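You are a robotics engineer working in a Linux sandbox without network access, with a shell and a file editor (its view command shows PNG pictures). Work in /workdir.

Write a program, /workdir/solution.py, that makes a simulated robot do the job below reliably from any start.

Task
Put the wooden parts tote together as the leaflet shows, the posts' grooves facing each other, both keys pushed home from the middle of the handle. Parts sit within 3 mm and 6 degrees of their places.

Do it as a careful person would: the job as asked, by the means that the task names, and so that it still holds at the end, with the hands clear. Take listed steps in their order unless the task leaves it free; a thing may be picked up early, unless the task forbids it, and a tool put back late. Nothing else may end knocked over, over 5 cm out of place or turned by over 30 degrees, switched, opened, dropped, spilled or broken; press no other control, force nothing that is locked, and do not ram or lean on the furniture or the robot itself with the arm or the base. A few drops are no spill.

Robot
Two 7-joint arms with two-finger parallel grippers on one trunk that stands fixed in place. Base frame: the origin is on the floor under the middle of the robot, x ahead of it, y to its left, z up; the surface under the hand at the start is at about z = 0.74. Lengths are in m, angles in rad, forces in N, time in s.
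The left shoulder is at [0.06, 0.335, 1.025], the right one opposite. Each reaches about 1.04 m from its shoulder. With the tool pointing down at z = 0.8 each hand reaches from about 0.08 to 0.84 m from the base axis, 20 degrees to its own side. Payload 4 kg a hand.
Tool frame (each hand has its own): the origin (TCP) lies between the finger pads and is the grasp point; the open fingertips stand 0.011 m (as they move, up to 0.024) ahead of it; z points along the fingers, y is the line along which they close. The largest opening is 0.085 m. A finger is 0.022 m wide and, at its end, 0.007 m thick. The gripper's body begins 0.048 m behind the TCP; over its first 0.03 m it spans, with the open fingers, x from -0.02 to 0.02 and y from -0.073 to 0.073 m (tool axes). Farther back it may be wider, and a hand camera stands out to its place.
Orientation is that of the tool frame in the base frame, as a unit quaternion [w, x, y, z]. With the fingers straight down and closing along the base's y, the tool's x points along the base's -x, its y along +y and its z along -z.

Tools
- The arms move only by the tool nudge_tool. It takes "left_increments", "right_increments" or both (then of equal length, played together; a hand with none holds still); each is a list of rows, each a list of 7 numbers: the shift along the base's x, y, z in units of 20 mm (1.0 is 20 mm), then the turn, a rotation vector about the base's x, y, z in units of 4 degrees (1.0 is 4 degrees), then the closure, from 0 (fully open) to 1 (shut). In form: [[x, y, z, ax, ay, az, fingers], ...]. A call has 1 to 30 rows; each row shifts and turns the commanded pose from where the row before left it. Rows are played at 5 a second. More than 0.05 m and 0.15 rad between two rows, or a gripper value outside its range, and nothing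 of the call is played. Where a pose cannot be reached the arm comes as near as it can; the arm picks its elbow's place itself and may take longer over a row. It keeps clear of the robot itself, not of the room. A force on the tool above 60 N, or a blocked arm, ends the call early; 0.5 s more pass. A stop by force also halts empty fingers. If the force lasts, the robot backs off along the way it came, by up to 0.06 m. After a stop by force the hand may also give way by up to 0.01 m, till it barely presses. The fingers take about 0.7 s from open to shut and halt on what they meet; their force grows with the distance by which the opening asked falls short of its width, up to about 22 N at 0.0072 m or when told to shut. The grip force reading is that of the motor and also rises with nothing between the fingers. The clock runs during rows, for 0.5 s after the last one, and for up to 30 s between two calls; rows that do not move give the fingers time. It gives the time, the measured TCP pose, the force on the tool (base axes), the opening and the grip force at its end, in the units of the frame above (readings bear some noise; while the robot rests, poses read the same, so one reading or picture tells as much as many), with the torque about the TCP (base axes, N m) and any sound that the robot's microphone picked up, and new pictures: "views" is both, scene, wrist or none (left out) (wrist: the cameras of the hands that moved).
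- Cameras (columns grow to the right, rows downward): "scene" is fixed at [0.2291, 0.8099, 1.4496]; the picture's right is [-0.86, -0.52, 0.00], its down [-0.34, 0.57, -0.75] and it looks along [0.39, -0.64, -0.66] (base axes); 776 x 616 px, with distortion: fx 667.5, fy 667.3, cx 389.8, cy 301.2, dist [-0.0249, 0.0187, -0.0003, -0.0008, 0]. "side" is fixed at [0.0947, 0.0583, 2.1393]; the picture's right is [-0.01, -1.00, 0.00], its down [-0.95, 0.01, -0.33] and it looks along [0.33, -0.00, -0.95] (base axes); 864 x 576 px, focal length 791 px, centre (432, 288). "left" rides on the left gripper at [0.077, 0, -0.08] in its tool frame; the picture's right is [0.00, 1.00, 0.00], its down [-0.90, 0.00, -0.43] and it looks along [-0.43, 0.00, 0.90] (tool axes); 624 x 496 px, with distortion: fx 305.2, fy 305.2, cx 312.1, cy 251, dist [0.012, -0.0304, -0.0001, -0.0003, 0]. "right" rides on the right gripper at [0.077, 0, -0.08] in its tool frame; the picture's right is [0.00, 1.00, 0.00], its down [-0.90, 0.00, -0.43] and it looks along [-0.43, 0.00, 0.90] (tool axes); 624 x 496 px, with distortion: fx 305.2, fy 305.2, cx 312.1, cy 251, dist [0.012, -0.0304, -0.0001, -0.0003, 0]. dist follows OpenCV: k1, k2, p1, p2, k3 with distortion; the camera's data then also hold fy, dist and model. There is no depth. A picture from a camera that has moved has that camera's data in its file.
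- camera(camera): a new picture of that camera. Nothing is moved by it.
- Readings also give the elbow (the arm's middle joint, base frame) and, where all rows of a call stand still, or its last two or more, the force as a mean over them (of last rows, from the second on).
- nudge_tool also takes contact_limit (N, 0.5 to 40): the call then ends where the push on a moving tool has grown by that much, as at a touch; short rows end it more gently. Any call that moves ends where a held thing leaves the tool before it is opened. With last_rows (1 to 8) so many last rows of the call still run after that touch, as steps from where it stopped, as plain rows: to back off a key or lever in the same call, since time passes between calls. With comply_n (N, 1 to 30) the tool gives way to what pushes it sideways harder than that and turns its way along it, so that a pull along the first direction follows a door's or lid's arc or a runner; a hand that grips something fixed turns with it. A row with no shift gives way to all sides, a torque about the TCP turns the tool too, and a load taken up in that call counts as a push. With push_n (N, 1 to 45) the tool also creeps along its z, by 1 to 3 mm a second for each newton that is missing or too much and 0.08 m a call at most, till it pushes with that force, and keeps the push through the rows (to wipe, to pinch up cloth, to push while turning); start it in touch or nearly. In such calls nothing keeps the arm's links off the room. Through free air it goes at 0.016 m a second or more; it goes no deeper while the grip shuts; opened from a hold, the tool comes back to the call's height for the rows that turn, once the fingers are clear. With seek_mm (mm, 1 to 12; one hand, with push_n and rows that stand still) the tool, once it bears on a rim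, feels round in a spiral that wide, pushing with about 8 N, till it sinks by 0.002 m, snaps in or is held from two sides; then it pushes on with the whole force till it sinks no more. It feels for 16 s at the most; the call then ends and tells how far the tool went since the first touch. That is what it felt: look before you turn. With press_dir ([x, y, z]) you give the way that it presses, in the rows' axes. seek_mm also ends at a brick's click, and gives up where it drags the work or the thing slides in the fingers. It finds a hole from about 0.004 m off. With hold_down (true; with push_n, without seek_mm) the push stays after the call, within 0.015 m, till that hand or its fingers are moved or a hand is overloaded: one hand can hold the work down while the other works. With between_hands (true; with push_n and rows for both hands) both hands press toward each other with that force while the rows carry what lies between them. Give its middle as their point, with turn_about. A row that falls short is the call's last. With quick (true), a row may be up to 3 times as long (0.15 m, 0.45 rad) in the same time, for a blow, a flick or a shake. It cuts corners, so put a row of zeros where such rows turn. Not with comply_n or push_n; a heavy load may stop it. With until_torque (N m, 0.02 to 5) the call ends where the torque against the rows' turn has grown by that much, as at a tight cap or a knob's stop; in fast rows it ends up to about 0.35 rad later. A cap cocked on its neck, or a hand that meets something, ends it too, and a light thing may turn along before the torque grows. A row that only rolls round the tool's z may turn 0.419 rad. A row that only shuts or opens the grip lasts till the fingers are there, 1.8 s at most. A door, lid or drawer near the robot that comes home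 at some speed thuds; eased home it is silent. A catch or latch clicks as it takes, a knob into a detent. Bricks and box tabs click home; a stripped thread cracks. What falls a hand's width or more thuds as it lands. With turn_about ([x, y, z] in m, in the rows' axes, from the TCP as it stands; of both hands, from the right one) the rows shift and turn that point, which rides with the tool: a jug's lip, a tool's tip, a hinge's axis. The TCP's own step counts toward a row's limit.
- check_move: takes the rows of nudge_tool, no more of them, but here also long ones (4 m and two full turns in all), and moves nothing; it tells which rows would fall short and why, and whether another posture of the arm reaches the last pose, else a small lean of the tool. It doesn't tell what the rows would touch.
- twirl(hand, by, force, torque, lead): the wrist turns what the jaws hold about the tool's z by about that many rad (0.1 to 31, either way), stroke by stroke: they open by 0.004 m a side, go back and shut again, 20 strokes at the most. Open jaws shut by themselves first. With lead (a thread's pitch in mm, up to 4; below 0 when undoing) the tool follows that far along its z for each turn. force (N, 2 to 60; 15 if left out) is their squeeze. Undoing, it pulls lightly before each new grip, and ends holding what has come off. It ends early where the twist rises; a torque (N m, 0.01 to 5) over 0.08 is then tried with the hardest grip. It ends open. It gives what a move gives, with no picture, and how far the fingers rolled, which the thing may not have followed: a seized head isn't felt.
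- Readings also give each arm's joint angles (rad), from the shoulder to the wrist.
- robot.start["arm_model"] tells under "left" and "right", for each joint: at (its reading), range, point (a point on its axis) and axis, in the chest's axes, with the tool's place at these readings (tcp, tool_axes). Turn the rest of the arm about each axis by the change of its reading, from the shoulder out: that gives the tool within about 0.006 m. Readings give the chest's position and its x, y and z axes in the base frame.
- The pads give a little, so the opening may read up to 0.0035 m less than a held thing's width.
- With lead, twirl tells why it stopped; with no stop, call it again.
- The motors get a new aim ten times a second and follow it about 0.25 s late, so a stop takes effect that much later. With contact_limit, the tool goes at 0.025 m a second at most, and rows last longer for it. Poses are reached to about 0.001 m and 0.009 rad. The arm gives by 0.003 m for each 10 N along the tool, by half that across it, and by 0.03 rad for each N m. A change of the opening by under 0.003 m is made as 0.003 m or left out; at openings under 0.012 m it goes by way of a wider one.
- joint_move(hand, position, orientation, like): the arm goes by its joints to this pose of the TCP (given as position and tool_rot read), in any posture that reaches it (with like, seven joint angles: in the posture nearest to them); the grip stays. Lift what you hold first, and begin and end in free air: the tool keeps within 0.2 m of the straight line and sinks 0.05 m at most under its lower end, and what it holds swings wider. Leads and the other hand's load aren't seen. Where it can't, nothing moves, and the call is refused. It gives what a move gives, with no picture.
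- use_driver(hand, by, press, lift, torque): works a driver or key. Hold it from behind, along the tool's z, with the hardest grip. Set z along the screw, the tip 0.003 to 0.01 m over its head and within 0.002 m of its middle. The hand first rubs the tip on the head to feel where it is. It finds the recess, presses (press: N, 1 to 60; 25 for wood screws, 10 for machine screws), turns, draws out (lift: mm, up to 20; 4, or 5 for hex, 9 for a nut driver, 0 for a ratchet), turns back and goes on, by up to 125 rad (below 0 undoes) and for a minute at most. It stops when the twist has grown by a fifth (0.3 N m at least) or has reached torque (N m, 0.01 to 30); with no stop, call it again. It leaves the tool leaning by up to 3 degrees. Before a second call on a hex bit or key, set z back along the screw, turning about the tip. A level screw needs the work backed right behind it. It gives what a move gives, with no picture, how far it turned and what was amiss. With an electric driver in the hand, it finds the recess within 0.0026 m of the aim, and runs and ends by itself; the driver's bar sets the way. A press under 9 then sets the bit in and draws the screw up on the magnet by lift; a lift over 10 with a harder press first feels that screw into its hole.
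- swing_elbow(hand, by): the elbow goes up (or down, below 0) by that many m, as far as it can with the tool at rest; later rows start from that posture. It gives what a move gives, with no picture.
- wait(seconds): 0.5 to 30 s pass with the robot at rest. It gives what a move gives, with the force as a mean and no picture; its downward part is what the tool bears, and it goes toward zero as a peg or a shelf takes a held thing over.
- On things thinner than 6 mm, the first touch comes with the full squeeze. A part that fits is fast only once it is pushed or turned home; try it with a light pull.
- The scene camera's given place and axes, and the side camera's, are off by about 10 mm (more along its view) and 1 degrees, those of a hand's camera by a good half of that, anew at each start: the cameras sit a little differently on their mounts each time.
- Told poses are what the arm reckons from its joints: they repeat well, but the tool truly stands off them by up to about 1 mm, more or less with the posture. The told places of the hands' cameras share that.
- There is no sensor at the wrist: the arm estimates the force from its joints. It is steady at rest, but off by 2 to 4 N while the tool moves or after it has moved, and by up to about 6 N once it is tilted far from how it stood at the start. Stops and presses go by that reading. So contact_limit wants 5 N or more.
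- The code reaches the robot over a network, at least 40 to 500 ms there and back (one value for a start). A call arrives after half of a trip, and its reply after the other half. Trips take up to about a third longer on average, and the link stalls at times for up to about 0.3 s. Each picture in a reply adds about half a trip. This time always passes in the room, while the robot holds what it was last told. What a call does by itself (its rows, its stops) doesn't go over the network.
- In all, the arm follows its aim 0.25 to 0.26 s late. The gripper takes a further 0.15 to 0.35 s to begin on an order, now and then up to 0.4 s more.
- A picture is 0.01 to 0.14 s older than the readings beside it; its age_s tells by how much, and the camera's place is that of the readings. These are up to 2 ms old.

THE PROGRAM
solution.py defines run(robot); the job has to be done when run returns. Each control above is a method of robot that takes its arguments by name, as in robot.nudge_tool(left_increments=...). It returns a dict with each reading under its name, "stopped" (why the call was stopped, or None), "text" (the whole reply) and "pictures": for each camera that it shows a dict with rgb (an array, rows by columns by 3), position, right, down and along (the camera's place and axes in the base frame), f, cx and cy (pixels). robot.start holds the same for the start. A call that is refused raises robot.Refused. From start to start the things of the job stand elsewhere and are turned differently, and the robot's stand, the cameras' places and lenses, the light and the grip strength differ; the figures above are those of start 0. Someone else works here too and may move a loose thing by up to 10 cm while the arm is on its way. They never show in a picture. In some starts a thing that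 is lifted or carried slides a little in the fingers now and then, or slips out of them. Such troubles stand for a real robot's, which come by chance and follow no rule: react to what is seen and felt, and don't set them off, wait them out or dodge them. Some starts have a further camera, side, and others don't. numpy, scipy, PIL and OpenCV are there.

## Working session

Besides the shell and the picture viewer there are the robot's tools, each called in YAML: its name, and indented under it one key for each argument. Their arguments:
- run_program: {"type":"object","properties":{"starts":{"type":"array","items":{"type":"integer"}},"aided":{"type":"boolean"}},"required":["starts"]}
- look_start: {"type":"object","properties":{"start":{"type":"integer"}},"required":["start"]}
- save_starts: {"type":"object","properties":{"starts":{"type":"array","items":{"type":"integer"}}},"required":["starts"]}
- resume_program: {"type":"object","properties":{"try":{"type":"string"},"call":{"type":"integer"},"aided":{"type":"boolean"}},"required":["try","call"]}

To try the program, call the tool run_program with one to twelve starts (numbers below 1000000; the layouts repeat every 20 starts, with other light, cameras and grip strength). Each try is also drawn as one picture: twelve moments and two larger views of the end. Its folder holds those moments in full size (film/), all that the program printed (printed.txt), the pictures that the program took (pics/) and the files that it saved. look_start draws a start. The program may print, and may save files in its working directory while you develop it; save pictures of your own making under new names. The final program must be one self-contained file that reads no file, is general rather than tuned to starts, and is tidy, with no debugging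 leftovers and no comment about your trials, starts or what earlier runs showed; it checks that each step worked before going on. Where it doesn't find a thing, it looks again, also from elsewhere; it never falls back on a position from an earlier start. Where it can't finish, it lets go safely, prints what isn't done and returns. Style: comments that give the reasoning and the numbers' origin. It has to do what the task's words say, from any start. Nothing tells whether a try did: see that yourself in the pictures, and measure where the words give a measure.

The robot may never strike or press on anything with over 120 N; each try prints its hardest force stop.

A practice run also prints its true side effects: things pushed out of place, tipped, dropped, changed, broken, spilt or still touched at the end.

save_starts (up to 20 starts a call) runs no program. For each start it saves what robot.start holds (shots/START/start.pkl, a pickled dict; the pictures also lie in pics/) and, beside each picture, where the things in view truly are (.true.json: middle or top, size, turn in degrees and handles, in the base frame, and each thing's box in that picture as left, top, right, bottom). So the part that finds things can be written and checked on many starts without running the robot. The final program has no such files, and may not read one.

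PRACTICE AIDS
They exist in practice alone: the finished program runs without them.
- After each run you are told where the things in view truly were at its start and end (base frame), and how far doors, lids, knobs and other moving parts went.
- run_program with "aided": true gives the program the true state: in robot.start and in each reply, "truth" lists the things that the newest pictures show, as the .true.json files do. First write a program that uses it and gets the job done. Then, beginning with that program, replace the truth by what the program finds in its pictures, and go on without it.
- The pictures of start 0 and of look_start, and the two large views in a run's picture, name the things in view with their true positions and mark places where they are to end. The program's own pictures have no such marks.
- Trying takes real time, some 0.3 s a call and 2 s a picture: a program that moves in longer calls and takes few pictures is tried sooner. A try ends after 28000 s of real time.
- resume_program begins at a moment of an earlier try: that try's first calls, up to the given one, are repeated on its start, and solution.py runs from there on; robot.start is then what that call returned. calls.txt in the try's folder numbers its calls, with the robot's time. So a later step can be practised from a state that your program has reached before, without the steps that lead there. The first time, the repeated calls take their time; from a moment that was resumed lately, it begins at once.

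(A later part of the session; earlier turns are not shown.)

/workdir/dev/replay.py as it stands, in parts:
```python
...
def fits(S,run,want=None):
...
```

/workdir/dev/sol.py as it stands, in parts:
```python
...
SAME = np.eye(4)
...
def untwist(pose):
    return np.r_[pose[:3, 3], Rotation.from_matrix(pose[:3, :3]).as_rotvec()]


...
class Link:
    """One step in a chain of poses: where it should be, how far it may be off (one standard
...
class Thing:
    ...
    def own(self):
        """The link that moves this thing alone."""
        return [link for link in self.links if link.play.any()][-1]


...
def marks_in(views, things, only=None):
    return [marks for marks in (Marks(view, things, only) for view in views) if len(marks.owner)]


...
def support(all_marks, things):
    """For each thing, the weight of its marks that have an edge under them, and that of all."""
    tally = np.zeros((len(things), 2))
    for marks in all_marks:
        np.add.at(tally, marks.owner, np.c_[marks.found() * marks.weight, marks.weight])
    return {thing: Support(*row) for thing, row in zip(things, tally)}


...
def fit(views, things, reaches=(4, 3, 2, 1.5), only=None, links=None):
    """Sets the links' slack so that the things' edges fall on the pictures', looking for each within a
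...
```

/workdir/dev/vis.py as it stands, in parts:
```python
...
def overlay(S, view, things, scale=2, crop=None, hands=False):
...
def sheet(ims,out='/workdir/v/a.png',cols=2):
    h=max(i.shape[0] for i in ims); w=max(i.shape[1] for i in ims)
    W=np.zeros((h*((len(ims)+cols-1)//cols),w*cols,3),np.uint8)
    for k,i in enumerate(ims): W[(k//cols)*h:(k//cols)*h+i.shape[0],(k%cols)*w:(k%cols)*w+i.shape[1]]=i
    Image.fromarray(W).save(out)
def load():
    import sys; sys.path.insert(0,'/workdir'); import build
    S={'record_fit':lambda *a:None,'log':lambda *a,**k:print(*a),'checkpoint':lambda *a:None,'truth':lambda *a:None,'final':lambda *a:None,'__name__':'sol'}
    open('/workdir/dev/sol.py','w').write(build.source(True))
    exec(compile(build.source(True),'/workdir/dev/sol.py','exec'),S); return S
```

```bash
cd /workdir && for s in 42 52 53 58; do echo == $s; grep -n -E "audit|FOUND|TROUBLE|DROP |patches" runs/015_start$s/log.txt | head -24 | cut -c1-170; done
```

```text
== 42
414: 321  437.1 DROP end panel [  24. -127.  214.]
417: 323  439.5 TROUBLE the end panel slipped out (on purpose)
446: 353  478.8   patches end panel [(-80.0, -147.0, -0.0, 0.55), (5.0, -172.0, 0.0, 0.23)]
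497: 401  551.6   patches end panel [(-76.0, -159.0, -0.0, 0.77), (-37.0, -192.0, 0.0, 1.76), (-80.0, -147.0, -0.0, 0.55), (-9.0, -182.0, 0.0, 0.41), (5.0, -173.0, 0.0, 0
521: 421  577.1    audit short divider 45 107
522: 421  577.1    audit short divider 10 66
524: 423  585.4   patches end panel [(-37.0, -175.0, 0.0, 2.07)]
557: 452  629.3   patches end panel [(-74.0, -183.0, -0.0, 0.74), (7.0, -221.0, 0.0, 0.67), (252.0, -4.0, 126.0, 0.73)]
607: 497  700.2   patches end panel [(292.0, 313.0, -14.0, 1.0), (-48.0, 444.0, -14.0, 0.15)]
665: 561  796.9   patches end panel [(-79.0, -157.0, -0.0, 0.88), (-10.0, -177.0, 0.0, 0.47)]
670: 566  803.8   patches end panel [(286.0, 144.0, 49.0, 2.13), (-68.0, -236.0, -0.0, 0.16)]
707: 604  860.2   patches end panel [(-91.0, -143.0, -0.0, 0.38)]
712: 609  867.7   patches end panel [(253.0, 528.0, -14.0, 2.55)]
747: 650  925.8   patches end panel [(-68.0, -159.0, -0.0, 0.97), (5.0, -181.0, 0.0, 0.78), (-53.0, -151.0, -0.0, 1.27), (-81.0, -144.0, -0.0, 0.49), (3.0, -162.0, 0.0, 0
773: 671  954.3 FOUND end panel [ -59.9 -161.9   44.2] up [ 0.87  0.09 -0.49] heading 81
790: 671  954.3    audit short divider 27 112
821: 703 1005.0   patches short divider [(-29.0, -204.0, 0.0, 0.2)]
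856: 728 1044.0   patches short divider [(-3.0, -201.0, 0.0, 0.53), (-48.0, -197.0, 0.0, 0.3), (-28.0, -225.0, 0.0, 0.18), (286.0, 556.0, -14.0, 0.57)]
885: 744 1065.1 FOUND short divider [ -27.  -205.3   29.9] up [ 0.13 -0.    0.99] heading -90
902: 744 1065.1    audit end panel 110 302
1046: 853 1246.9 DROP side panel [ 25. 231. 248.]
1050: 855 1249.3 TROUBLE the side panel slipped out (on purpose)
1087: 893 1304.4   patches side panel [(-34.0, 251.0, -0.0, 1.88)]
1105: 908 1324.9 FOUND side panel [-22.7 255.6  17.7] up [-1.   -0.02 -0.04] heading 53
== 52
467: 360  509.8 DROP side panel [-10. 284. 177.]
471: 362  511.7 TROUBLE the side panel slipped out (on purpose)
477: 368  518.0   patches side panel [(-10.0, 254.0, -0.0, 0.15), (227.0, -445.0, 35.0, 0.31)]
515: 406  571.7 FOUND side panel [ -9.9 285.   39.3] up [0. 0. 1.] heading 90
605: 464  664.9 DROP side panel [ 45. 284. 200.]
609: 466  666.8 TROUBLE the side panel slipped out (on purpose)
615: 472  673.3   patches side panel [(4.0, 303.0, -0.0, 1.51), (226.0, -437.0, 33.0, 0.22)]
647: 502  714.5 FOUND side panel [  6.5 285.   17.2] up [-1.   -0.    0.01] heading 90
952: 707 1032.8 TROUBLE the top rail slipped out of the fingers
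958: 713 1040.1   patches top rail [(-79.0, 322.0, -0.0, 1.05)]
989: 740 1078.2 FOUND top rail [-79.1 285.   12.4] up [0.02 0.   1.  ] heading -90
1083: 800 1181.3 DROP top rail [-118.  207.  146.]
1087: 802 1183.3 TROUBLE the top rail slipped out (on purpose)
1120: 836 1231.8   patches top rail [(-116.0, 181.0, -0.0, 1.42)]
1153: 864 1270.0 FOUND top rail [-111.2  180.7   11. ] up [ 0.01 -0.06  1.  ] heading -91
1170: 864 1270.0    audit post 22 162
1171: 864 1270.0    audit end panel 12 127
1172: 864 1270.0    audit side panel 5 231
1173: 864 1270.0    audit top rail 9 76
1174: 864 1270.0    audit post 35 143
1175: 864 1270.0    audit post 23 76
1176: 864 1270.0    audit long divider 65 232
1177: 864 1270.0    audit end panel 80 241
1178: 864 1270.0    audit short divider 49 178
== 53
234: 192  343.9 DROP post [-65.  79. 102.]
237: 194  346.9 TROUBLE the post slipped out (on purpose)
263: 221  390.2   patches post [(-12.0, 101.0, 19.0, 0.93)]
293: 236  414.3 FOUND post [ -8.  105.7  28.8] up [-0.01 -1.    0.  ] heading 83
740: 569 1034.8 DROP short divider [  34. -345.  119.]
744: 571 1037.9 TROUBLE the short divider slipped out (on purpose)
749: 576 1044.8   patches short divider [(53.0, -325.0, -0.0, 0.94), (216.0, -314.0, 49.0, 0.43), (203.0, -293.0, 87.0, 0.18), (240.0, -300.0, 155.0, 0.13)]
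771: 594 1074.8 FOUND short divider [  45.7 -334.6   35.9] up [ 0.42 -0.    0.91] heading -90
972: 734 1362.7 DROP top rail [ 14.  95. 225.]
975: 736 1365.4 TROUBLE the top rail slipped out (on purpose)
999: 761 1407.5   patches top rail [(125.0, 48.0, 0.0, 1.37)]
1019: 774 1430.2 FOUND top rail [120.9  34.9   3.7] up [-0.01 -0.    1.  ] heading -98
1036: 774 1430.2    audit post 24 168
1037: 774 1430.2    audit post 23 145
1038: 774 1430.2    audit long divider 37 168
1039: 774 1430.2    audit end panel 27 153
1040: 774 1430.2    audit side panel 22 160
1041: 774 1430.2    audit side panel 137 504
1042: 774 1430.2    audit short divider 12 73
1043: 774 1430.2    audit short divider 16 93
1044: 774 1430.2    audit handle 28 74
1045: 774 1430.2    audit post 20 87
1046: 774 1430.2    audit short divider 21 78
1047: 774 1430.2    audit post 42 149
== 58
400: 309  420.5 DROP end panel [  86. -308.  213.]
404: 311  422.9 TROUBLE the end panel slipped out (on purpose)
413: 320  434.4   patches end panel [(131.0, -305.0, 0.0, 1.57)]
437: 342  463.7 FOUND end panel [ 146.8 -316.     8.2] up [ 0.97  0.13 -0.22] heading -120
590: 446  627.7 DROP side panel [ 46. 283. 105.]
593: 448  629.6 TROUBLE the side panel slipped out (on purpose)
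598: 453  635.0   patches side panel [(46.0, 204.0, -0.0, 0.12)]
629: 485  676.6 FOUND side panel [ 45.  284.6  39.2] up [-0. -0.  1.] heading 90
646: 485  676.6    audit post 44 82
647: 485  676.6    audit end panel 93 171
778: 575  829.2 TROUBLE the short divider would not go in
948: 691 1015.3 TROUBLE the short divider would not go in
1056: 771 1130.4 DROP top rail [-75.  63. 185.]
1059: 773 1132.3 TROUBLE the top rail slipped out (on purpose)
1087: 802 1173.4   patches top rail [(-114.0, 32.0, -0.0, 1.41), (193.0, -153.0, 12.0, 0.16), (218.0, -143.0, 57.0, 0.17)]
1116: 827 1205.9 FOUND top rail [-113.    22.8    4.7] up [-0.11  0.    0.99] heading -89
1133: 827 1205.9    audit post 44 112
1134: 827 1205.9    audit post 47 161
1135: 827 1205.9    audit post 41 96
1136: 827 1205.9    audit long divider 65 150
1137: 827 1205.9    audit end panel 40 221
1138: 827 1205.9    audit short divider 32 101
1139: 827 1205.9    audit short divider 15 96
1140: 827 1205.9    audit short divider 8 78
```

```bash
cd /workdir && sed -n 1120,1156p runs/015_start52/log.txt | cut -c1-200; cd dev; cat > a1.py <<'E'
import vis,replay,numpy as np,sys
S=vis.load(); globals().update({k:v for k,v in S.items() if k[:2]!='__'})
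run,n=sys.argv[1],int(sys.argv[2])
for k,o in replay.fits(S,run,lambda k:k==n):
    if o[3]=='locate': views,things=o[:2]
ims=[]
for v in views:
    print(v.links[0].slack[:3].round(1),np.degrees(v.links[0].slack[3:]).round(2), [(t.kind.name,round(s.found),round(s.expected)) for t,s in support(marks_in([v],things),things).items() if s.expected>25])
    ims.append(vis.overlay(S,v,things,1))
vis.sheet(ims)
E
python3 a1.py 015_start52 864
```

```text
 836 1231.8   patches top rail [(-116.0, 181.0, -0.0, 1.42)]
 837 1234.6    play left 5  err [-0.6 -0.2 -1.1] 0.21 F [-0.2  1.4  0.1] gap 85.1 swivel -2 roll 11 
 838 1235.8    play left 3  err [-0.2  0.3 -0.3] 0.25 F [-1.   0.7  0.3] gap 85.1 swivel -3 roll 15 
 840 1237.7    play left 5  err [ 0.1 -0.8 -0.2] 0.49 F [-0.6  1.5  0.4] gap 85.1 swivel -6 roll 27 
 841 1239.3    play left 5  err [-0.1  0.4 -0.6] 0.09 F [ 0.7  1.6 -0.7] gap 85.1 swivel -8 roll 39 
 842 1240.9    play left 5  err [-0.3 -0.1 -0.4] 0.07 F [ 1.4  0.9 -0.2] gap 85.1 swivel -10 roll 46 
 843 1241.9    play left 2  err [-0.4 -0.3 -0.6] 0.27 F [ 1.5  0.9 -0.1] gap 85.1 swivel -10 roll 46 
 845 1243.9    play left 5  err [ 0.4 -0.5  0. ] 0.33 F [-0.1  1.  -1.4] gap 85.1 swivel -8 roll 30 
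 846 1245.5    play left 5  err [-0.1 -0.5  0.6] 0.36 F [0.1 1.1 0.5] gap 85.1 swivel -5 roll 8 
 847 1247.1    play left 5  err [ 0.1 -0.7  0.4] 0.21 F [-0.9  1.4  0.9] gap 85.1 swivel -1 roll -15 
 848 1248.8    play left 5  err [-0.2 -0.3  0.8] 0.19 F [0.8 2.3 0.7] gap 85.1 swivel 3 roll -37 
 849 1250.4    play left 5  err [ 0.4 -0.7  0.2] 0.15 F [ 0.4  1.4 -0.6] gap 85.1 swivel 9 roll -58 
 850 1252.0    play left 5  err [-0.2 -0.8  0.4] 0.12 F [-0.6  1.4 -0.4] gap 85.1 swivel 14 roll -76 
 851 1253.6    play left 5  err [-0.1 -0.6  0.2] 0.48 F [-0.7  2.1  0.6] gap 85.1 swivel 20 roll -92 
 852 1254.7    raised elbow left 14 swivel 20 15
 853 1256.3    play left 5  err [-0.1 -0.2  0.3] 0.47 F [0.  1.5 1.3] gap 85.1 swivel 20 roll -110 
 854 1257.5    raised elbow left 17 swivel 20 12
 855 1259.2    play left 5  err [-0.6  0.4 -0.6] 0.4 F [0.  1.3 1.5] gap 85.1 swivel 15 roll -124 
 856 1260.5    play left 4  err [ 0.1  0.  -0.2] 0.17 F [0.2 2.  1.4] gap 85.1 swivel 16 roll -126 
 858 1262.5    play left 5  err [-0.1 -0.5  0.3] 0.35 F [-0.7  0.8  1.8] gap 85.1 swivel 15 roll -121 
 859 1264.1    play left 5  err [ 0.1 -0.1  0.6] 0.31 F [0.  1.8 1.3] gap 85.1 swivel 11 roll -106 
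 860 1265.7    play left 5  err [0.3 0.2 0.3] 0.21 F [ 0.3  1.2 -1.1] gap 85.1 swivel 6 roll -86 
 861 1267.2    play left 5  err [-0.1  0.9  0.3] 0.42 F [-0.1  1.8  1.4] gap 85.1 swivel 1 roll -59 
 862 1268.9    play left 5  err [-0.4  1.1  0.1] 0.27 F [-1.3  1.3  0.5] gap 85.1 swivel -6 roll -32 
 863 1270.0    play left 3  err [0.  0.6 0.1] 0.2 F [-0.9  1.5  1.3] gap 85.1 swivel -7 roll -27 
 864 1270.0     candidate [-111.2  180.9    6.6] up [ 0.01 -0.06  1.  ] heading -91 edges 500 590 outline 16612 18404
 864 1270.0     candidate [-111.2  180.9    6.6] up [-0.01  0.06  1.  ] heading 89 edges 498 589 outline 16447 18271
 864 1270.0     candidate [-111.3  180.9    6.6] up [ 0.02 -0.06  1.  ] heading -91 edges 497 589 outline 16606 18405
 864 1270.0     candidate [-111.2  189.6    7.1] up [-0.02  0.06  1.  ] heading 89 edges 462 587 outline 15925 18327
 864 1270.0     candidate [-113.   181.7    7.5] up [ 0.38 -0.03  0.92] heading -90 edges 263 550 outline 15712 17476
 864 1270.0     candidate [-110.9  181.6    8.8] up [-0.34 -0.05  0.94] heading -91 edges 307 536 outline 14947 17181
 864 1270.0     candidate [-117.1  181.1   11.8] up [0.98 0.01 0.18] heading -90 edges 179 610 outline 12693 13958
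 864 1270.0     candidate [-106.5  181.4   14. ] up [1.   0.01 0.02] heading 88 edges 231 628 outline 12576 14064
 864 1270.0 FOUND top rail [-111.2  180.7   11. ] up [ 0.01 -0.06  1.  ] heading -91
 864 1270.0 TRUTH found {'name': 'grooved post', 'centre': [0.505, -0.034, 0.811], 'size': [0.022, 0.022, 0.107], 'yaw': 0.0, 'tilt': 0, 'foot_top_z': [0.758, 0.865]}
 864 1270.0 TRUTH found {'name': 'grooved post', 'centre': [0.505, 0.176, 0.811], 'size': [0.022, 0.022, 0.107], 'yaw': -90.0, 'tilt': 0, 'foot_top_z': [0.758, 0.865]}
 864 1270.0 TRUTH found {'name': 'grooved post', 'centre': [0.625, 0.175, 0.811], 'size': [0.022, 0.022, 0.107], 'yaw': -180.0, 'tilt': 0, 'foot_top_z': [0.758, 0.865]}
[0. 0. 0.] [0. 0. 0.] [('fixtures', 117, 205), ('base', 11, 66), ('post', 11, 32), ('end panel', 1, 34), ('handle', 138, 148), ('side panel', 0, 63)]
[0. 0. 0.] [0. 0. 0.] [('fixtures', 80, 168), ('base', 8, 101), ('post', 9, 52), ('long divider', 3, 37), ('handle', 106, 122), ('side panel', 4, 132), ('top rail', 4, 54)]
[0. 0. 0.] [0. 0. 0.] [('fixtures', 130, 228), ('base', 14, 90), ('post', 3, 30), ('post', 7, 46), ('end panel', 2, 41), ('end panel', 9, 64), ('handle', 65, 70), ('side panel', 1, 33)]
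[-0.5  1.  -1.8] [0.69 0.26 0.09] [('fixtures', 102, 199), ('base', 14, 104), ('post', 3, 40), ('post', 0, 28), ('handle', 40, 47)]
```

View /workdir/v/a.png

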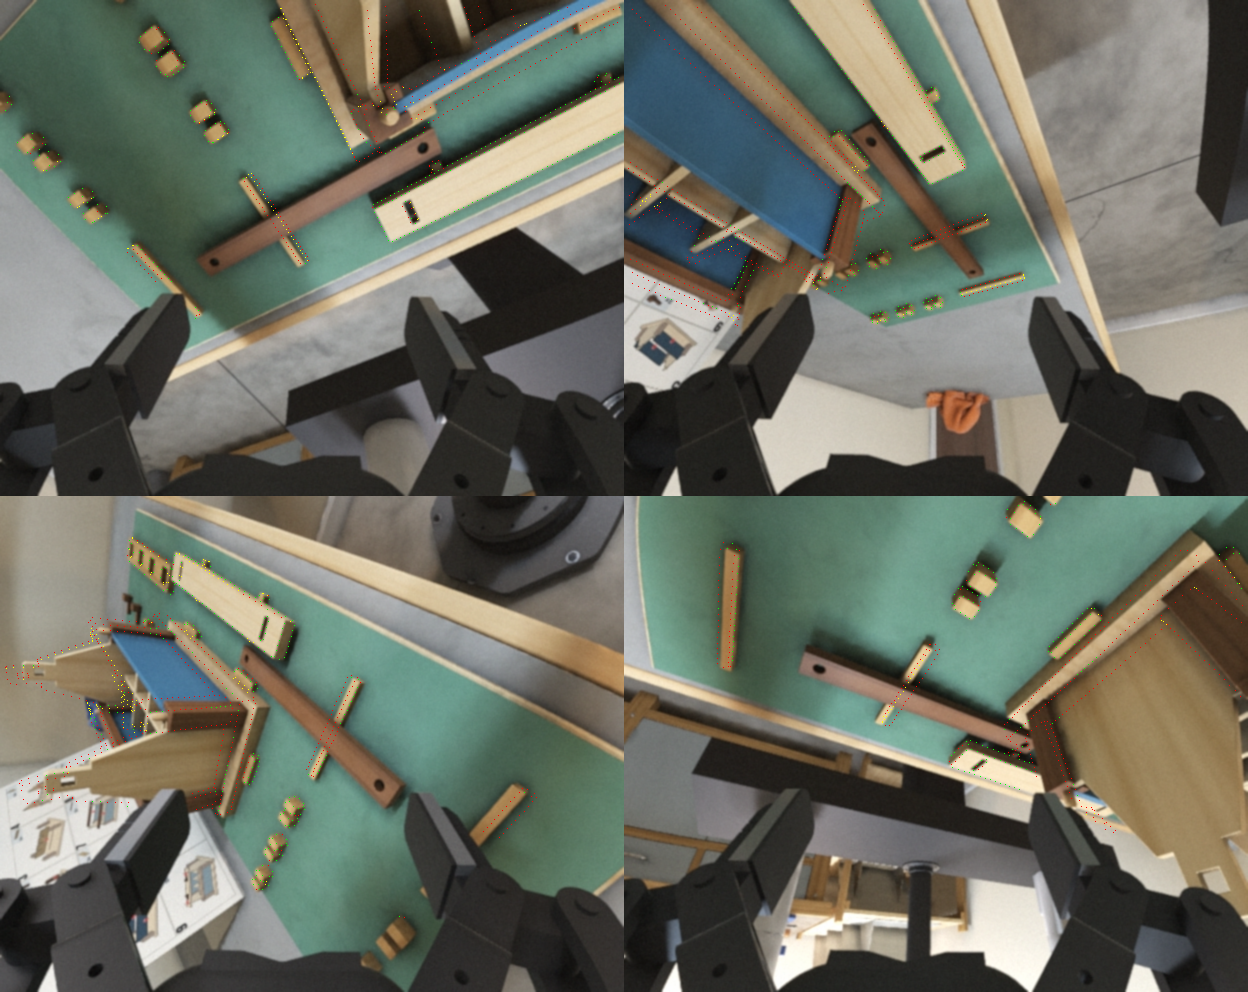

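```bash
cd /workdir && cd dev && cat >> a1.py <<'E'
base=[t for t in things if t.kind.name=='base'][0]
print('base',base.own.slack[:3].round(2),np.degrees(base.own.slack[3:]).round(2), base.own.play)
for v in views: fit([v],things,(7,5,4,2),links=v.links[:1]); print(v.links[0].slack[:3].round(1),np.degrees(v.links[0].slack[3:]).round(2))
base.own.play=Link(SAME,(5,5,5,3,3,3)).play
fit(views,things,(12,9,7,5,4,2),links=[base.own]+[v.links[0] for v in views])
print('base',base.own.slack[:3].round(2),np.degrees(base.own.slack[3:]).round(2))
print([(t.kind.name,round(s.found),round(s.expected)) for t,s in support(marks_in(views,things),things).items() if s.expected>25])
E
python3 a1.py 015_start52 864 | tail -7;  python3 a1.py 015_start53 774 | tail -7; python3 a1.py 015_start58 827 | tail -7; cd ..; grep -E "^ 864.*TRUTH" runs/015_start52/log.txt | cut -c1-190 | head -20; grep -E "base \[" runs/015_start52/log.txt | sed 's/.*base//' | tr -d '\n' | cut -c1-1200
```

```text
base [-7.86  0.08 16.3 ] [-0.18  4.35 -0.02] [1.         1.         3.         0.05235988 0.03490659 0.01745329]
[ 1.9  0.5 -1. ] [ 0.24 -0.69  0.04]
[-0.4  1.7  3.4] [ 0.5  -0.21 -0.26]
[ 2.3 -3.5  2.7] [-0.25 -0.05 -0.27]
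[-2.1 -0.9 -3. ] [0.58 1.04 0.52]
base [-8.46  1.58  7.29] [0.81 8.06 0.28]
[('fixtures', 404, 790), ('base', 53, 326), ('post', 11, 30), ('post', 34, 164), ('post', 9, 39), ('long divider', 3, 31), ('end panel', 7, 42), ('end panel', 37, 141), ('short divider', 5, 32), ('handle', 340, 389), ('side panel', 77, 234), ('top rail', 22, 78)]
base [ 3.68  1.48 23.15] [ 0.94  1.61 -0.47] [1.         1.         3.         0.05235988 0.03490659 0.01745329]
[ 1.   0.5 -0. ] [ 0.19 -0.09  0.24]
[-0.1  2.5  0.9] [-0.11 -0.22  0.72]
[1.2 0.  2.2] [ 0.11 -0.19 -0.05]
[0.8 0.9 0.6] [ 0.18 -0.26  0.11]
base [ 0.22  0.69 19.35] [ 0.2   2.17 -0.93]
[('fixtures', 478, 670), ('base', 183, 516), ('post', 39, 160), ('post', 17, 34), ('post', 55, 141), ('long divider', 35, 153), ('end panel', 7, 50), ('end panel', 28, 148), ('side panel', 70, 185), ('side panel', 212, 499), ('short divider', 17, 81), ('short divider', 32, 99), ('top rail', 81, 86), ('handle', 75, 78), ('post', 49, 88), ('short divider', 25, 78)]
base [ 1.87 -0.93  7.68] [-0.51 -4.53  0.18] [1.         1.         3.         0.05235988 0.03490659 0.01745329]
[-1.7 11.9  0.4] [2.86 0.44 2.22]
[ 5.9 10.2  1.9] [ 3.54 -1.57 -0.2 ]
[1.1 0.7 1.7] [ 0.35 -0.47  0.81]
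[-0.5 -6.6  1.4] [-1.82 -0.13  0.98]
base [ 0.18 -0.32  0.03] [-0.23  0.02 -0.18]
[('fixtures', 534, 783), ('base', 340, 382), ('post', 42, 110), ('post', 51, 163), ('post', 57, 92), ('post', 42, 51), ('long divider', 136, 151), ('end panel', 200, 245), ('side panel', 20, 32), ('short divider', 64, 96), ('short divider', 77, 96), ('short divider', 46, 79), ('top rail', 244, 276), ('handle', 535, 553), ('end panel', 89, 112), ('side panel', 419, 442)]
 864 1270.0 TRUTH found {'name': 'grooved post', 'centre': [0.505, -0.034, 0.811], 'size': [0.022, 0.022, 0.107], 'yaw': 0.0, 'tilt': 0, 'foot_top_z': [0.758, 0.865]}
 864 1270.0 TRUTH found {'name': 'grooved post', 'centre': [0.505, 0.176, 0.811], 'size': [0.022, 0.022, 0.107], 'yaw': -90.0, 'tilt': 0, 'foot_top_z': [0.758, 0.865]}
 864 1270.0 TRUTH found {'name': 'grooved post', 'centre': [0.625, 0.175, 0.811], 'size': [0.022, 0.022, 0.107], 'yaw': -180.0, 'tilt': 0, 'foot_top_z': [0.758, 0.865]}
 864 1270.0 TRUTH found {'name': 'grooved post', 'centre': [0.625, -0.034, 0.811], 'size': [0.022, 0.022, 0.107], 'yaw': 90.0, 'tilt': 0, 'foot_top_z': [0.758, 0.865]}
 864 1270.0 TRUTH found {'name': 'long divider', 'centre': [0.565, 0.07, 0.799], 'size': [0.203, 0.006, 0.066], 'yaw': -90.0, 'tilt': 0, 'foot_top_z': [0.766, 0.832]}
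 864 1270.0 TRUTH found {'name': 'tall end panel', 'centre': [0.566, -0.034, 0.857], 'size': [0.109, 0.006, 0.17], 'yaw': -180.0, 'tilt': 0, 'foot_top_z': [0.772, 0.942]}
 864 1270.0 TRUTH found {'name': 'side panel', 'centre': [0.506, 0.07, 0.811], 'size': [0.199, 0.006, 0.079], 'yaw': -90.0, 'tilt': 180, 'foot_top_z': [0.772, 0.851]}
 864 1270.0 TRUTH found {'name': 'top rail', 'centre': [0.626, 0.071, 0.856], 'size': [0.236, 0.022, 0.009], 'yaw': 90.0, 'tilt': 0, 'foot_top_z': [0.852, 0.861]}
 864 1270.0 TRUTH found {'name': 'handle key', 'centre': [0.536, -0.245, 0.762], 'size': [0.038, 0.016, 0.016], 'yaw': 0.0, 'tilt': 0, 'foot_top_z': [0.754, 0.77]}
 864 1270.0 TRUTH found {'name': 'tall end panel', 'centre': [0.566, 0.176, 0.857], 'size': [0.109, 0.006, 0.17], 'yaw': 180.0, 'tilt': 0, 'foot_top_z': [0.772, 0.942]}
 864 1270.0 TRUTH found {'name': 'side panel', 'centre': [0.625, 0.07, 0.811], 'size': [0.199, 0.006, 0.079], 'yaw': -90.0, 'tilt': 0, 'foot_top_z': [0.772, 0.851]}
 864 1270.0 TRUTH found {'name': 'top rail', 'centre': [0.454, 0.251, 0.765], 'size': [0.236, 0.022, 0.009], 'yaw': -91.0, 'tilt': 3, 'foot_top_z': [0.754, 0.775]}
 864 1270.0 TRUTH found {'name': 'handle key', 'centre': [0.536, -0.305, 0.762], 'size': [0.038, 0.016, 0.016], 'yaw': 0.0, 'tilt': 0, 'foot_top_z': [0.754, 0.77]}
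 864 1270.0 TRUTH found {'name': 'short divider', 'centre': [0.566, 0.071, 0.802], 'size': [0.113, 0.006, 0.06], 'yaw': 0.0, 'tilt': 1, 'foot_top_z': [0.772, 0.832]}
 864 1270.0 TRUTH found {'name': 'short divider', 'centre': [0.566, 0.02, 0.802], 'size': [0.113, 0.006, 0.06], 'yaw': 0.0, 'tilt': 1, 'foot_top_z': [0.772, 0.832]}
 864 1270.0 TRUTH found {'name': 'short divider', 'centre': [0.566, 0.122, 0.802], 'size': [0.113, 0.006, 0.06], 'yaw': 180.0, 'tilt': 1, 'foot_top_z': [0.772, 0.832]}
 [0.37 0.08] [0.26 0.09] [0.05 0.08] [-0.07 -0.07] [ 0.03 -0.02] [0.1  0.04] [0.08 0.09] [0.09 0.09] [0.02 0.07] [ 0.07 -0.1 ] [ 0.1  -0.14] [ 0.04 -0.11] [ 0.03 -0.04] [ 0.05 -0.01] [ 0.04 -0.02] [0.07 0.05] [0.12 0.09] [0.11 0.16] [0.05 0.02] [0.02 0.03] [ 0.08 -0.05] [0.07 0.17] [0.06 0.15] [-0.02  0.16] [0.16 0.18] [-0.1   0.15] [-0.04  0.25] [-0.08  0.21] [-0.06  0.23] [-0.05  0.2 ] [-0.01  0.24] [0.03 0.19] [ 0.21 -0.01] [ 0.19 -0.01] [ 0.03 -0.15] [0.18 0.42] [0.14 0.4 ] [0.14 0.33] [0.07 0.28] [0.09 0.24] [0.08 0.18] [-0.03  0.31] [0.06 0.37] [0.06 0.23] [-0.38  1.  ] [-0.22  1.23] [-0.12  0.99] [-0.01  0.93] [-0.    1.06] [-0.1 -2.1] [ 0.09 -1.66] [ 1.1  -1.58] [-0.08 -1.69] [ 0.72 -0.8 ] [0.35 1.1 ] [0.23 1.54] [-0.05  0.27] [-0.17  0.92] [-0.06  1.2 ] [-0.06  1.03] [-0.03  1.36] [-0.1   1.12] [-0.02  1.42] [0.21 0.43] [ 0.24 -1.14] [ 0.18 -1.29] [ 0.15 -1.46] [ 0.23 -1.49] [ 0.03 -1.48] [-0.11 -1.54] [-0.48 -2.08] [-0.41 -1.32] [-0.25 -0.75] [-0.24 -1.04] [-0.07 -0.42] [-0.29 -1.46] [-0.07  0.55] [1.25 1.49] [0.95 1.63] [1.   0.35] [1.19 1.11] [1.88 0.85] [ 2.25 -0.53] [ 2.37 -0.79] [0.49 1.04] [0.46 0.43] [0.34 0.47] [0.83 1.23] [1.15 1.38] [1.36 1.48] [1.46 1.54] [1.7 
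```

```bash
cd /workdir && for s in 45 48 57; do echo == $s; grep -n -E "audit|FOUND|TROUBLE|DROP |SITS|PLAN" runs/015_start$s/log.txt | head -40 | cut -c1-150; grep -E "TRUTH.*long div" runs/015_start$s/log.txt | head -3 | cut -c1-200;  grep -i "long div" runs/015_start$s/printed.txt | head -3; done
```

```text
== 45
92:  77  113.8 PLAN post [ 60. 105.] right from [-130. -310.] tool z [-0.21  0.   -0.98] y [0. 1. 0.] at [ 2.  0. 92.] area 130
142: 116  167.6   SITS post 0.94 [-0.33 -0.05 -0.54] [0.   0.2  0.01] gain 0
144: 116  167.6 PLAN post [  60. -105.] right from [-130. -370.] tool z [ 0.  0. -1.] y [-1.  0.  0.] at [ 0.  0. 90.] area 130
186: 147  208.1   SITS post 0.97 [ 0.03 -0.52 -0.2 ] [-0.4   0.21  0.42] gain 0
188: 147  208.1 PLAN post [-60. 105.] right from [-130. -250.] tool z [ 0.  0. -1.] y [1. 0. 0.] at [ 0.  0. 90.] area 130
238: 187  264.2   SITS post 0.97 [ 0.19 -0.2  -0.3 ] [ 0.08  0.12 -0.22] gain 0
240: 187  264.2 PLAN post [ -60. -105.] right from [-130. -190.] tool z [ 0.  0. -1.] y [1. 0. 0.] at [ 0.  0. 90.] area 130
282: 219  305.6   SITS post 0.9 [ 0.09 -0.25 -0.68] [ 0.   -0.04 -0.09] gain 0
284: 219  305.6 PLAN long divider [0. 0.] left from [100. 285.] tool z [ 0.  0. -1.] y [1. 0. 0.] at [ 0.  0. 62.] area 130
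344: 269  375.1   SITS long divider 0.89 [0.22 0.29 0.84] [-0.04 -0.24  0.11] gain 0
346: 269  375.1 PLAN end panel [  0. 105.] right from [ 100. -345.] tool z [ 0.    0.41 -0.91] y [1. 0. 0.] at [  0.  -5. 167.] area 130
369: 290  412.1 DROP end panel [ 42. -79. 293.]
373: 292  414.6 TROUBLE the end panel slipped out (on purpose)
402: 323  458.2   SITS end panel 0.11 [ 0.53 -0.54  1.08] [ 4.68  2.13 -1.35] gain 30
430: 352  502.4 FOUND end panel [144.8  52.4  34.6] up [ 0.77  0.62 -0.18] heading 14
447: 352  502.4    audit post 39 99
448: 352  502.4    audit post 25 166
449: 352  502.4    audit post 37 222
450: 352  502.4    audit post 45 228
451: 352  502.4    audit long divider 23 272
452: 352  502.4    audit post 37 171
468: 370  531.1   SITS post 0.89 [0.03 0.01 0.14] [-0.1   0.04 -0.  ] gain 0
493: 396  566.6   SITS post 0.88 [0.03 0.12 0.11] [-0.09  0.04 -0.03] gain 0
514: 418  597.3   SITS post 0.87 [0.03 0.06 0.08] [-0.03  0.04  0.03] gain 0
537: 442  632.6   SITS long divider 0.2 [0.02 0.08 0.05] [-0.01  0.03  0.05] gain 11
600: 512  734.1   SITS post 0.88 [-0.01  0.02  0.  ] [ 0.05 -0.02  0.05] gain 0
 352  502.4 TRUTH found {'name': 'long divider', 'centre': [0.558, 0.02, 0.799], 'size': [0.203, 0.006, 0.066], 'yaw': 90.0, 'tilt': 15, 'foot_top_z': [0.766, 0.832]}
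Stopped: no long divider was found on the table.
Not set in: long divider, end panel, end panel, side panel, side panel, short divider, short divider, short divider, top rail, top rail, handle, key, key
== 48
87:  72  115.6 PLAN post [ 60. 105.] right from [-130. -310.] tool z [-0.57  0.   -0.82] y [ 0. -1.  0.] at [ 7.  0. 92.] area 130
142: 117  182.4   SITS post 0.94 [-0.32 -0.21 -0.28] [ 0.04  0.09 -0.12] gain 0
144: 117  182.4 PLAN post [  60. -105.] right from [-130. -370.] tool z [ 0.   -0.21 -0.98] y [-1.  0.  0.] at [ 0.  2. 92.] area 130
158: 128  202.2 DROP post [ -42. -246.  141.]
161: 130  204.8 TROUBLE the post slipped out (on purpose)
182: 153  235.0   SITS post 0.15 [0.08 0.08 0.07] [-0.01 -0.01 -0.03] gain 10
223: 176  269.3 FOUND post [  22.3 -105.1   29.1] up [ 0.03 -1.   -0.  ] heading -14
240: 176  269.3    audit post 46 96
241: 176  269.3    audit post 35 104
242: 176  269.3    audit short divider 58 249
269: 205  320.1   SITS short divider 0.06 [ 0.19  1.86 -0.11] [-0.04 -0.17  0.03] gain 2
309: 233  360.8 FOUND short divider [  36.8 -204.1   30.1] up [-0.06  0.    1.  ] heading 90
326: 233  360.8    audit post 35 76
327: 233  360.8    audit post 80 241
328: 233  360.8 PLAN post [  60. -105.] right from [  11. -158.] tool z [ 0.  1. -0.] y [1. 0. 0.] at [  0. -15.  56.] area 308
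409: 302  471.3   SITS post 0.98 [ 0.05 -0.46 -0.09] [-0.09  0.05  0.08] gain 0
411: 302  471.3 PLAN post [-60. 105.] right from [-130. -250.] tool z [ 0.    0.21 -0.98] y [1. 0. 0.] at [ 0. -2. 92.] area 130
468: 349  540.3   SITS post 0.94 [ 0.41 -0.02 -0.16] [ 0.1  -0.07  0.07] gain 0
470: 349  540.3 PLAN post [ -60. -105.] right from [-130. -190.] tool z [ 0.  0. -1.] y [1. 0. 0.] at [ 0.  0. 90.] area 130
512: 381  583.0   SITS post 0.93 [ 0.43 -0.06 -0.53] [ 0.11 -0.08 -0.23] gain 0
514: 381  583.0 PLAN long divider [0. 0.] left from [100. 285.] tool z [ 0.   -0.21 -0.98] y [1. 0. 0.] at [ 0.  3. 64.] area 130
565: 422  641.6   SITS long divider 0.5 [ 0.98 -0.43  3.6 ] [0.06 1.88 0.12] gain 37
567: 422  641.6 TROUBLE the long divider was not seen to stay in its place
592: 449  680.5   SITS long divider 0.19 [ 0.16  0.   -0.03] [ 0.02 -0.04 -0.01] gain 16
 176  269.3 TRUTH found {'name': 'long divider', 'centre': [0.765, 0.305, 0.787], 'size': [0.203, 0.006, 0.066], 'yaw': -90.0, 'tilt': 0, 'foot_top_z': [0.754, 0.82]}
 233  360.8 TRUTH found {'name': 'long divider', 'centre': [0.765, 0.305, 0.787], 'size': [0.203, 0.006, 0.066], 'yaw': -90.0, 'tilt': 0, 'foot_top_z': [0.754, 0.82]}
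Setback: the long divider was not seen to stay in its place.
Stopped: no long divider was found on the table.
Not set in: long divider, end panel, end panel, side panel, side panel, short divider, short divider, short divider, top rail, top rail, handle, key, key
== 57
104:  92  144.5 PLAN post [ 60. 105.] right from [-130. -250.] tool z [-0.21  0.   -0.98] y [ 0. -1.  0.] at [ 2.  0. 92.] area 130
150: 127  194.2   SITS post 0.91 [ 0.21  0.17 -0.49] [ 0.23 -0.33 -0.21] gain 0
152: 127  194.2 PLAN post [  60. -105.] right from [-130. -370.] tool z [ 0.21  0.   -0.98] y [0. 1. 0.] at [-2.  0. 92.] area 130
168: 140  216.2 DROP post [-130. -370.  116.]
171: 142  218.9 TROUBLE the post slipped out (on purpose)
268: 234  353.0 FOUND post [-130.8 -347.3   51. ] up [0.01 0.4  0.92] heading -91
285: 234  353.0    audit post 38 165
305: 255  387.1 FOUND post [-152.1 -282.1   41.5] up [-0.71 -0.22  0.67] heading -153
322: 255  387.1    audit post 136 275
323: 255  387.1 PLAN post [  60. -105.] right from [-130. -190.] tool z [ 0.21  0.   -0.98] y [0. 1. 0.] at [-2.  0. 92.] area 130
373: 294  448.9   SITS post 0.8 [-0.19 -0.06 -0.48] [0.   0.18 0.36] gain 0
375: 294  448.9 PLAN post [-60. 105.] right from [-132. -369.] tool z [ 0.  0. -1.] y [0. 1. 0.] at [ 0.  0. 90.] area 130
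384: 300  458.7 TROUBLE the post is not where it was
437: 348  528.6 FOUND post [-130.5 -265.    20.7] up [ 1.    0.02 -0.  ] heading 1
454: 348  528.6    audit post 20 230
487: 374  571.3 FOUND post [-130.3 -354.5   41.2] up [ 0.45 -0.   -0.9 ] heading 180
504: 374  571.3 PLAN post [-60. 105.] right from [-130. -331.] tool z [-0.  0.  1.] y [-1. -0.  0.] at [ 0. -3.  2.] area 364
528: 394  630.2 DROP post [ -58. -201.  270.]
532: 396  632.4 TROUBLE the post slipped out (on purpose)
554: 420  667.5   SITS post 0.16 [0.14 0.2  0.24] [ 0.04  0.08 -0.  ] gain 7
611: 463  733.6 FOUND post [ -49.3 -204.3   49.7] up [-0.57  0.17  0.8 ] heading 83
628: 463  733.6    audit post 77 275
629: 463  733.6    audit short divider 78 218
630: 463  733.6    audit short divider 32 73
651: 486  774.0   SITS post 0.89 [0.12 0.16 0.12] [-0.03  0.09 -0.01] gain 0
653: 486  774.0    audit short divider 29 70
654: 486  774.0 PLAN post [-60. 105.] right from [ -79. -193.] tool z [ 0.  0. -1.] y [1. 0. 0.] at [ 0.  0. 90.] area 130
665: 494  791.1 TROUBLE the fingers missed the post
688: 519  828.4   SITS post 0.19 [0.15 0.2  0.17] [ 0.    0.18 -0.03] gain 6
744: 561  895.9 FOUND post [ -49.7 -204.4   50.4] up [-0.56  0.17  0.81] heading 83
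761: 561  895.9    audit short divider 86 227
762: 561  895.9    audit short divider 55 130
763: 561  895.9 PLAN post [-60. 105.] right from [ -79. -193.] tool z [ 0.  0. -1.] y [-1.  0.  0.] at [ 0.  0. 90.] area 130
775: 570  924.1 TROUBLE the fingers missed the post
797: 594  959.7   SITS post 0.22 [0.16 0.18 0.27] [ 0.04  0.17 -0.01] gain 4
851: 634 1021.1 FOUND post [ -49.6 -204.5   51.1] up [-0.53  0.17  0.83] heading 84
868: 634 1021.1    audit short divider 51 239
869: 634 1021.1    audit post 159 289
886: 653 1057.8   SITS short divider 0.06 [0.14 0.03 0.21] [ 0.04  0.23 -0.02] gain 8
928: 693 1116.8 FOUND short divider [ -28.9 -204.8   30.1] up [-0.02  0.01  1.  ] heading 90
 234  353.0 TRUTH found {'name': 'long divider', 'centre': [0.565, 0.305, 0.787], 'size': [0.203, 0.006, 0.066], 'yaw': -90.0, 'tilt': 0, 'foot_top_z': [0.754, 0.82]}
 255  387.1 TRUTH found {'name': 'long divider', 'centre': [0.565, 0.305, 0.787], 'size': [0.203, 0.006, 0.066], 'yaw': -90.0, 'tilt': 0, 'foot_top_z': [0.754, 0.82]}
 348  528.6 TRUTH found {'name': 'long divider', 'centre': [0.565, 0.305, 0.787], 'size': [0.203, 0.006, 0.066], 'yaw': -90.0, 'tilt': 0, 'foot_top_z': [0.754, 0.82]}
Not set in: post, long divider, end panel, side panel, side panel, short divider, short divider, short divider, top rail, top rail, handle, key, key
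```

```bash
cd /workdir && sed -n 540,572p runs/015_start48/log.txt | cut -c1-200; cd dev; python3 show.py 015_start48 1.5 300 422 449 cols=3
```

```text
 405  625.6    play right 5  err [-0.1 -0.4 -0.7] 0.17 F [-1.7  0.1 -0.8] gap 85.3 swivel 8 roll -89 
 406  627.3    play right 5  err [-0.7  0.3  0.4] 0.32 F [-0.7 -0.3 -1.2] gap 85.3 swivel 10 roll -83 
 407  628.7    play right 4  err [-0.4 -0.4  0.7] 0.18 F [-1.3  0.1 -1. ] gap 85.3 swivel 9 roll -80 
 409  628.7    slide [0. 0.] 0.0 0
 409  628.7    borne out 166 180 across 58 66
 409  628.7   observe 0.92 moved [ 0.2  0.1 -0. ] [-0.6  0.1  0.1] base [0.15 0.02]
 410  631.2    play left 4 {'contact_limit': 15} err [-0.8 -0.3 -0.2] 0.19 F [ 0.3 -0.2 -0.7] gap 6.1 swivel 6 roll -105 
 412  631.2    slide [0. 0.] 0.0 0
 412  631.2    borne out 154 164 across 58 64
 412  631.2   observe 0.93 moved [ 0.  -0.1 -0.3] [ 0.4 -0.  -0.1] base [0.14 0.05]
 413  633.5    play left 3  err [ 0.5 -0.2 -0.1] 0.15 F [ 0.2 -1.2  1.4] gap 6.1 swivel 6 roll -104 
 413  633.5    poise [[0.59, -0.39, -0.3], [0.4, -0.39, 0.15]]
 414  634.7    play left 3  err [-0.3  0.5 -0.9] 0.15 F [ 0.2 -0.6  0.9] gap 6.1 swivel 6 roll -104 
 414  634.7    poise [[-0.21, 0.31, -1.09], [-0.4, 0.31, -0.64]]
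 415  636.6    play left 6 {'contact_limit': 6} err [-0.1  0.5 -0.6] 0.15 F [-0.3  0.9  1.6] gap 6.1 swivel 6 roll -104 
 415  636.6   pushed to 4 [[-0.02, 0.31, -0.8], [-0.21, 0.31, -0.35]] [-0.3  0.9  1.6]
 416  637.8    play left 3 {'contact_limit': 6} err [-0.1 -0.   3.2] 0.15 F [-1.8  2.5  5.9] gap 6.1 swivel 6 roll -104 
 416  637.8   pushed to 9.0 [[-0.02, -0.19, 0.5], [-0.21, -0.19, 0.96]] [-1.8  2.5  5.9]
 418  637.8    slide [0. 0.] 0.0 0
 418  637.8    borne out 125 139 across 46 57
 418  637.8   observe 0.89 moved [ 0.  -0.1  0.3] [ 0.2  0.1 -0. ] base [ 0.12 -0.03]
 418  637.8   seen [[0.0, -0.3, 0.43], [-0.08, -0.3, 0.57]]
 419  640.3    play left 1  err [0.1 0.  0.1] 0.0 F [-0.6  1.2  2.2] gap 18.0 swivel 6 roll -104 
 420  641.6    play left 3  err [-0.4 -0.2 -2.7] 0.0 F [0.3 0.1 1.1] gap 18.0 swivel 7 roll -106 
 422  641.6    borne out 109 213 across 37 97
 422  641.6   SITS long divider 0.5 [ 0.98 -0.43  3.6 ] [0.06 1.88 0.12] gain 37
 422  641.6    borne out 109 213 across 37 97
 422  641.6 TROUBLE the long divider was not seen to stay in its place
 423  643.4    play left 1 {'contact_limit': 20} err [ 0.1 -0.  -0.2] 0.0 F [0.3 0.2 1. ] gap 18.0 swivel 7 roll -106 
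 424  644.3    play right 1 {'contact_limit': 20} err [-0.1  0.   0. ] 0.0 F [-1.2  0.  -0.9] gap 85.3 swivel 10 roll -80 
 425  646.2    play right 6  err [-0.   0.4  0.9] 0.6 F [-0.1  1.9  0. ] gap 85.3 swivel 10 roll -88 
 426  647.9    play right 5  err [ 0.2 -0.2  0.2] 0.29 F [-0.7  0.7 -0.1] gap 85.3 swivel 7 roll -92 
 427  649.6    play right 5  err [-0.1 -0.9  0.5] 0.14 F [ 0.   1.2 -1.2] gap 85.3 swivel 5 roll -95 
```

View /workdir/v/a.png

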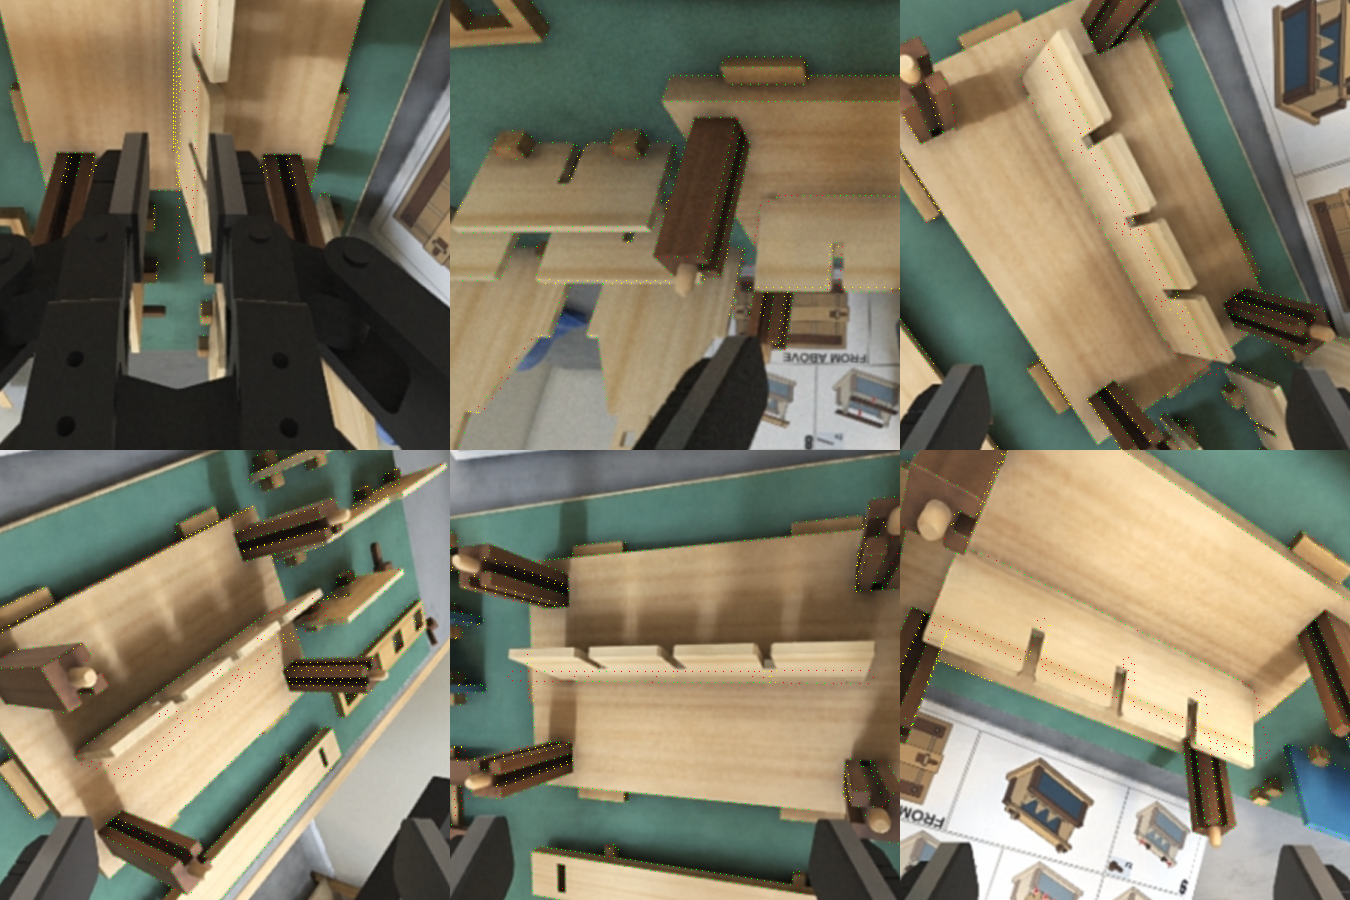

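```bash
cd /workdir && for s in 40 49 50; do echo == $s; grep -v "play " runs/015_start$s/log.txt | head -14 | cut -c1-170; done; cd dev; cat > c1.py <<'E'
import vis,replay,numpy as np,sys
S=vis.load(); globals().update({k:v for k,v in S.items() if k[:2]!='__'})
ims=[]
for run in sys.argv[1:]:
  L=[o for k,o in replay.fits(S,run,lambda k:k<80)][:8]
  for views,things,reaches,only in L[4:]:
    v=views[0]; print(v.links[0].slack[:3].round(1),np.degrees(v.links[0].slack[3:]).round(1), 'kit', untwist(things[0].links[0].pose).round(2))
    ims.append(cv2.resize(vis.overlay(S,v,things,1),None,fx=.6,fy=.6,interpolation=cv2.INTER_AREA))
    c=np.array([[255,220,150],[120,60,30],[0,0,255],[0,200,0],[0,0,0]],np.uint8)[v.colours]
    ims.append(cv2.resize(c,None,fx=.6,fy=.6,interpolation=cv2.INTER_AREA))
vis.sheet(ims,cols=4)
E
python3 c1.py 015_start40 015_start49
```

```text
== 40
   1    2.4    raised elbow right 30 swivel -32 -17
   1    2.4 DROPS {8, 11, 5, 14}
  41   64.8    raised elbow left 13 swivel 24 9
  48   75.1    raised elbow left 14 swivel -22 -18
  55   85.8    raised elbow right 15 swivel 19 15
  70  107.2    raised elbow right 11 swivel 18 15
  72  108.5 view 649 749 [-4.306  4.652 -8.849 -0.006  0.008  0.006]
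  72  108.5 view 743 833 [ 4.215 -5.625 -9.032 -0.007  0.009  0.006]
  72  108.5 view 836 967 [13.034  1.422 -7.372 -0.01   0.005  0.006]
  72  108.5 view 845 927 [  5.994  11.845 -10.66   -0.005   0.006   0.009]
  72  108.5 view 162 586 [ 1.092 11.182 -0.3    0.036 -0.003 -0.012]
  72  108.5 view 342 951 [  0.97   13.753 -20.612  -0.012   0.009  -0.023]
  72  108.5 view 336 711 [ 6.575 -0.158 -2.629  0.004  0.018 -0.016]
  72  108.5 view 771 836 [-6.517 -7.822 13.316  0.001 -0.006 -0.003]
== 49
   1    1.9    raised elbow right 13 swivel -22 -18
   1    1.9 DROPS {2, 4, 5, 9, 14}
  24   40.5    raised elbow left 12 swivel 20 6
  62  102.8 view 552 708 [ -5.284 -11.99    5.382  -0.003   0.008  -0.003]
  62  102.8 view 823 962 [  4.757 -12.558   6.741  -0.002   0.009  -0.   ]
  62  102.8 view 896 1064 [ 6.901 -1.86   4.01  -0.005  0.009 -0.001]
  62  102.8 view 800 890 [-4.413 -0.654  5.379 -0.002  0.008 -0.   ]
  62  102.8 view 130 625 [ 4.445  9.473  0.765  0.022  0.008 -0.007]
  62  102.8 view 130 713 [  3.529  21.934 -18.931   0.023  -0.006   0.008]
  62  102.8 view 208 678 [ 0.655 -9.341 -5.872 -0.009  0.009 -0.001]
  62  102.8 view 726 819 [-11.722   5.456  18.555   0.002  -0.002  -0.003]
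  69  120.2 END real 101 cpu 8
== 50
   1    2.9    raised elbow right 77 swivel 57 18
   1    2.9 DROPS {3, 4, 6, 13, 15}
   3    5.8    raised elbow right 11 swivel 21 19
   5    8.7    raised elbow right 11 swivel 20 18
   7   12.0    raised elbow right 9 swivel 18 18
   9   15.5    raised elbow right 10 swivel 18 18
  16   28.2    raised elbow left 13 swivel 20 17
  18   31.6    raised elbow left 15 swivel 22 17
  20   35.0    raised elbow left 13 swivel 21 19
  22   38.6    raised elbow left 14 swivel 21 17
  24   41.9    raised elbow left 12 swivel 18 16
  40   68.3    raised elbow right 9 swivel 18 18
  42   72.4    raised elbow right 14 swivel 20 16
  44   75.5    raised elbow right 14 swivel 19 16
[-0.  8.  0.] [ 0.  0. -0.] kit [620. 114. 754.   0.   0.   0.]
[  3.7  20.5 -16.9] [-0. -0.  0.] kit [620. 114. 754.   0.   0.   0.]
[13.3 -0.9 -5.5] [ 0.  0. -0.] kit [620. 114. 754.   0.   0.   0.]
[-3.7 -8.   1.5] [0. 0. 0.] kit [620. 114. 754.   0.   0.   0.]
[ 7.4  8.  -3.1] [ 0. -0.  0.] kit [520.  26. 754.   0.   0.   0.]
[  3.6  20.6 -16.8] [0. 0. 0.] kit [520.  26. 754.   0.   0.   0.]
[ 6.9 -4.9 -2.9] [-0. -0. -0.] kit [520.  26. 754.   0.   0.   0.]
[-7.4  8.   3.1] [0. 0. 0.] kit [520.  26. 754.   0.   0.   0.]
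```

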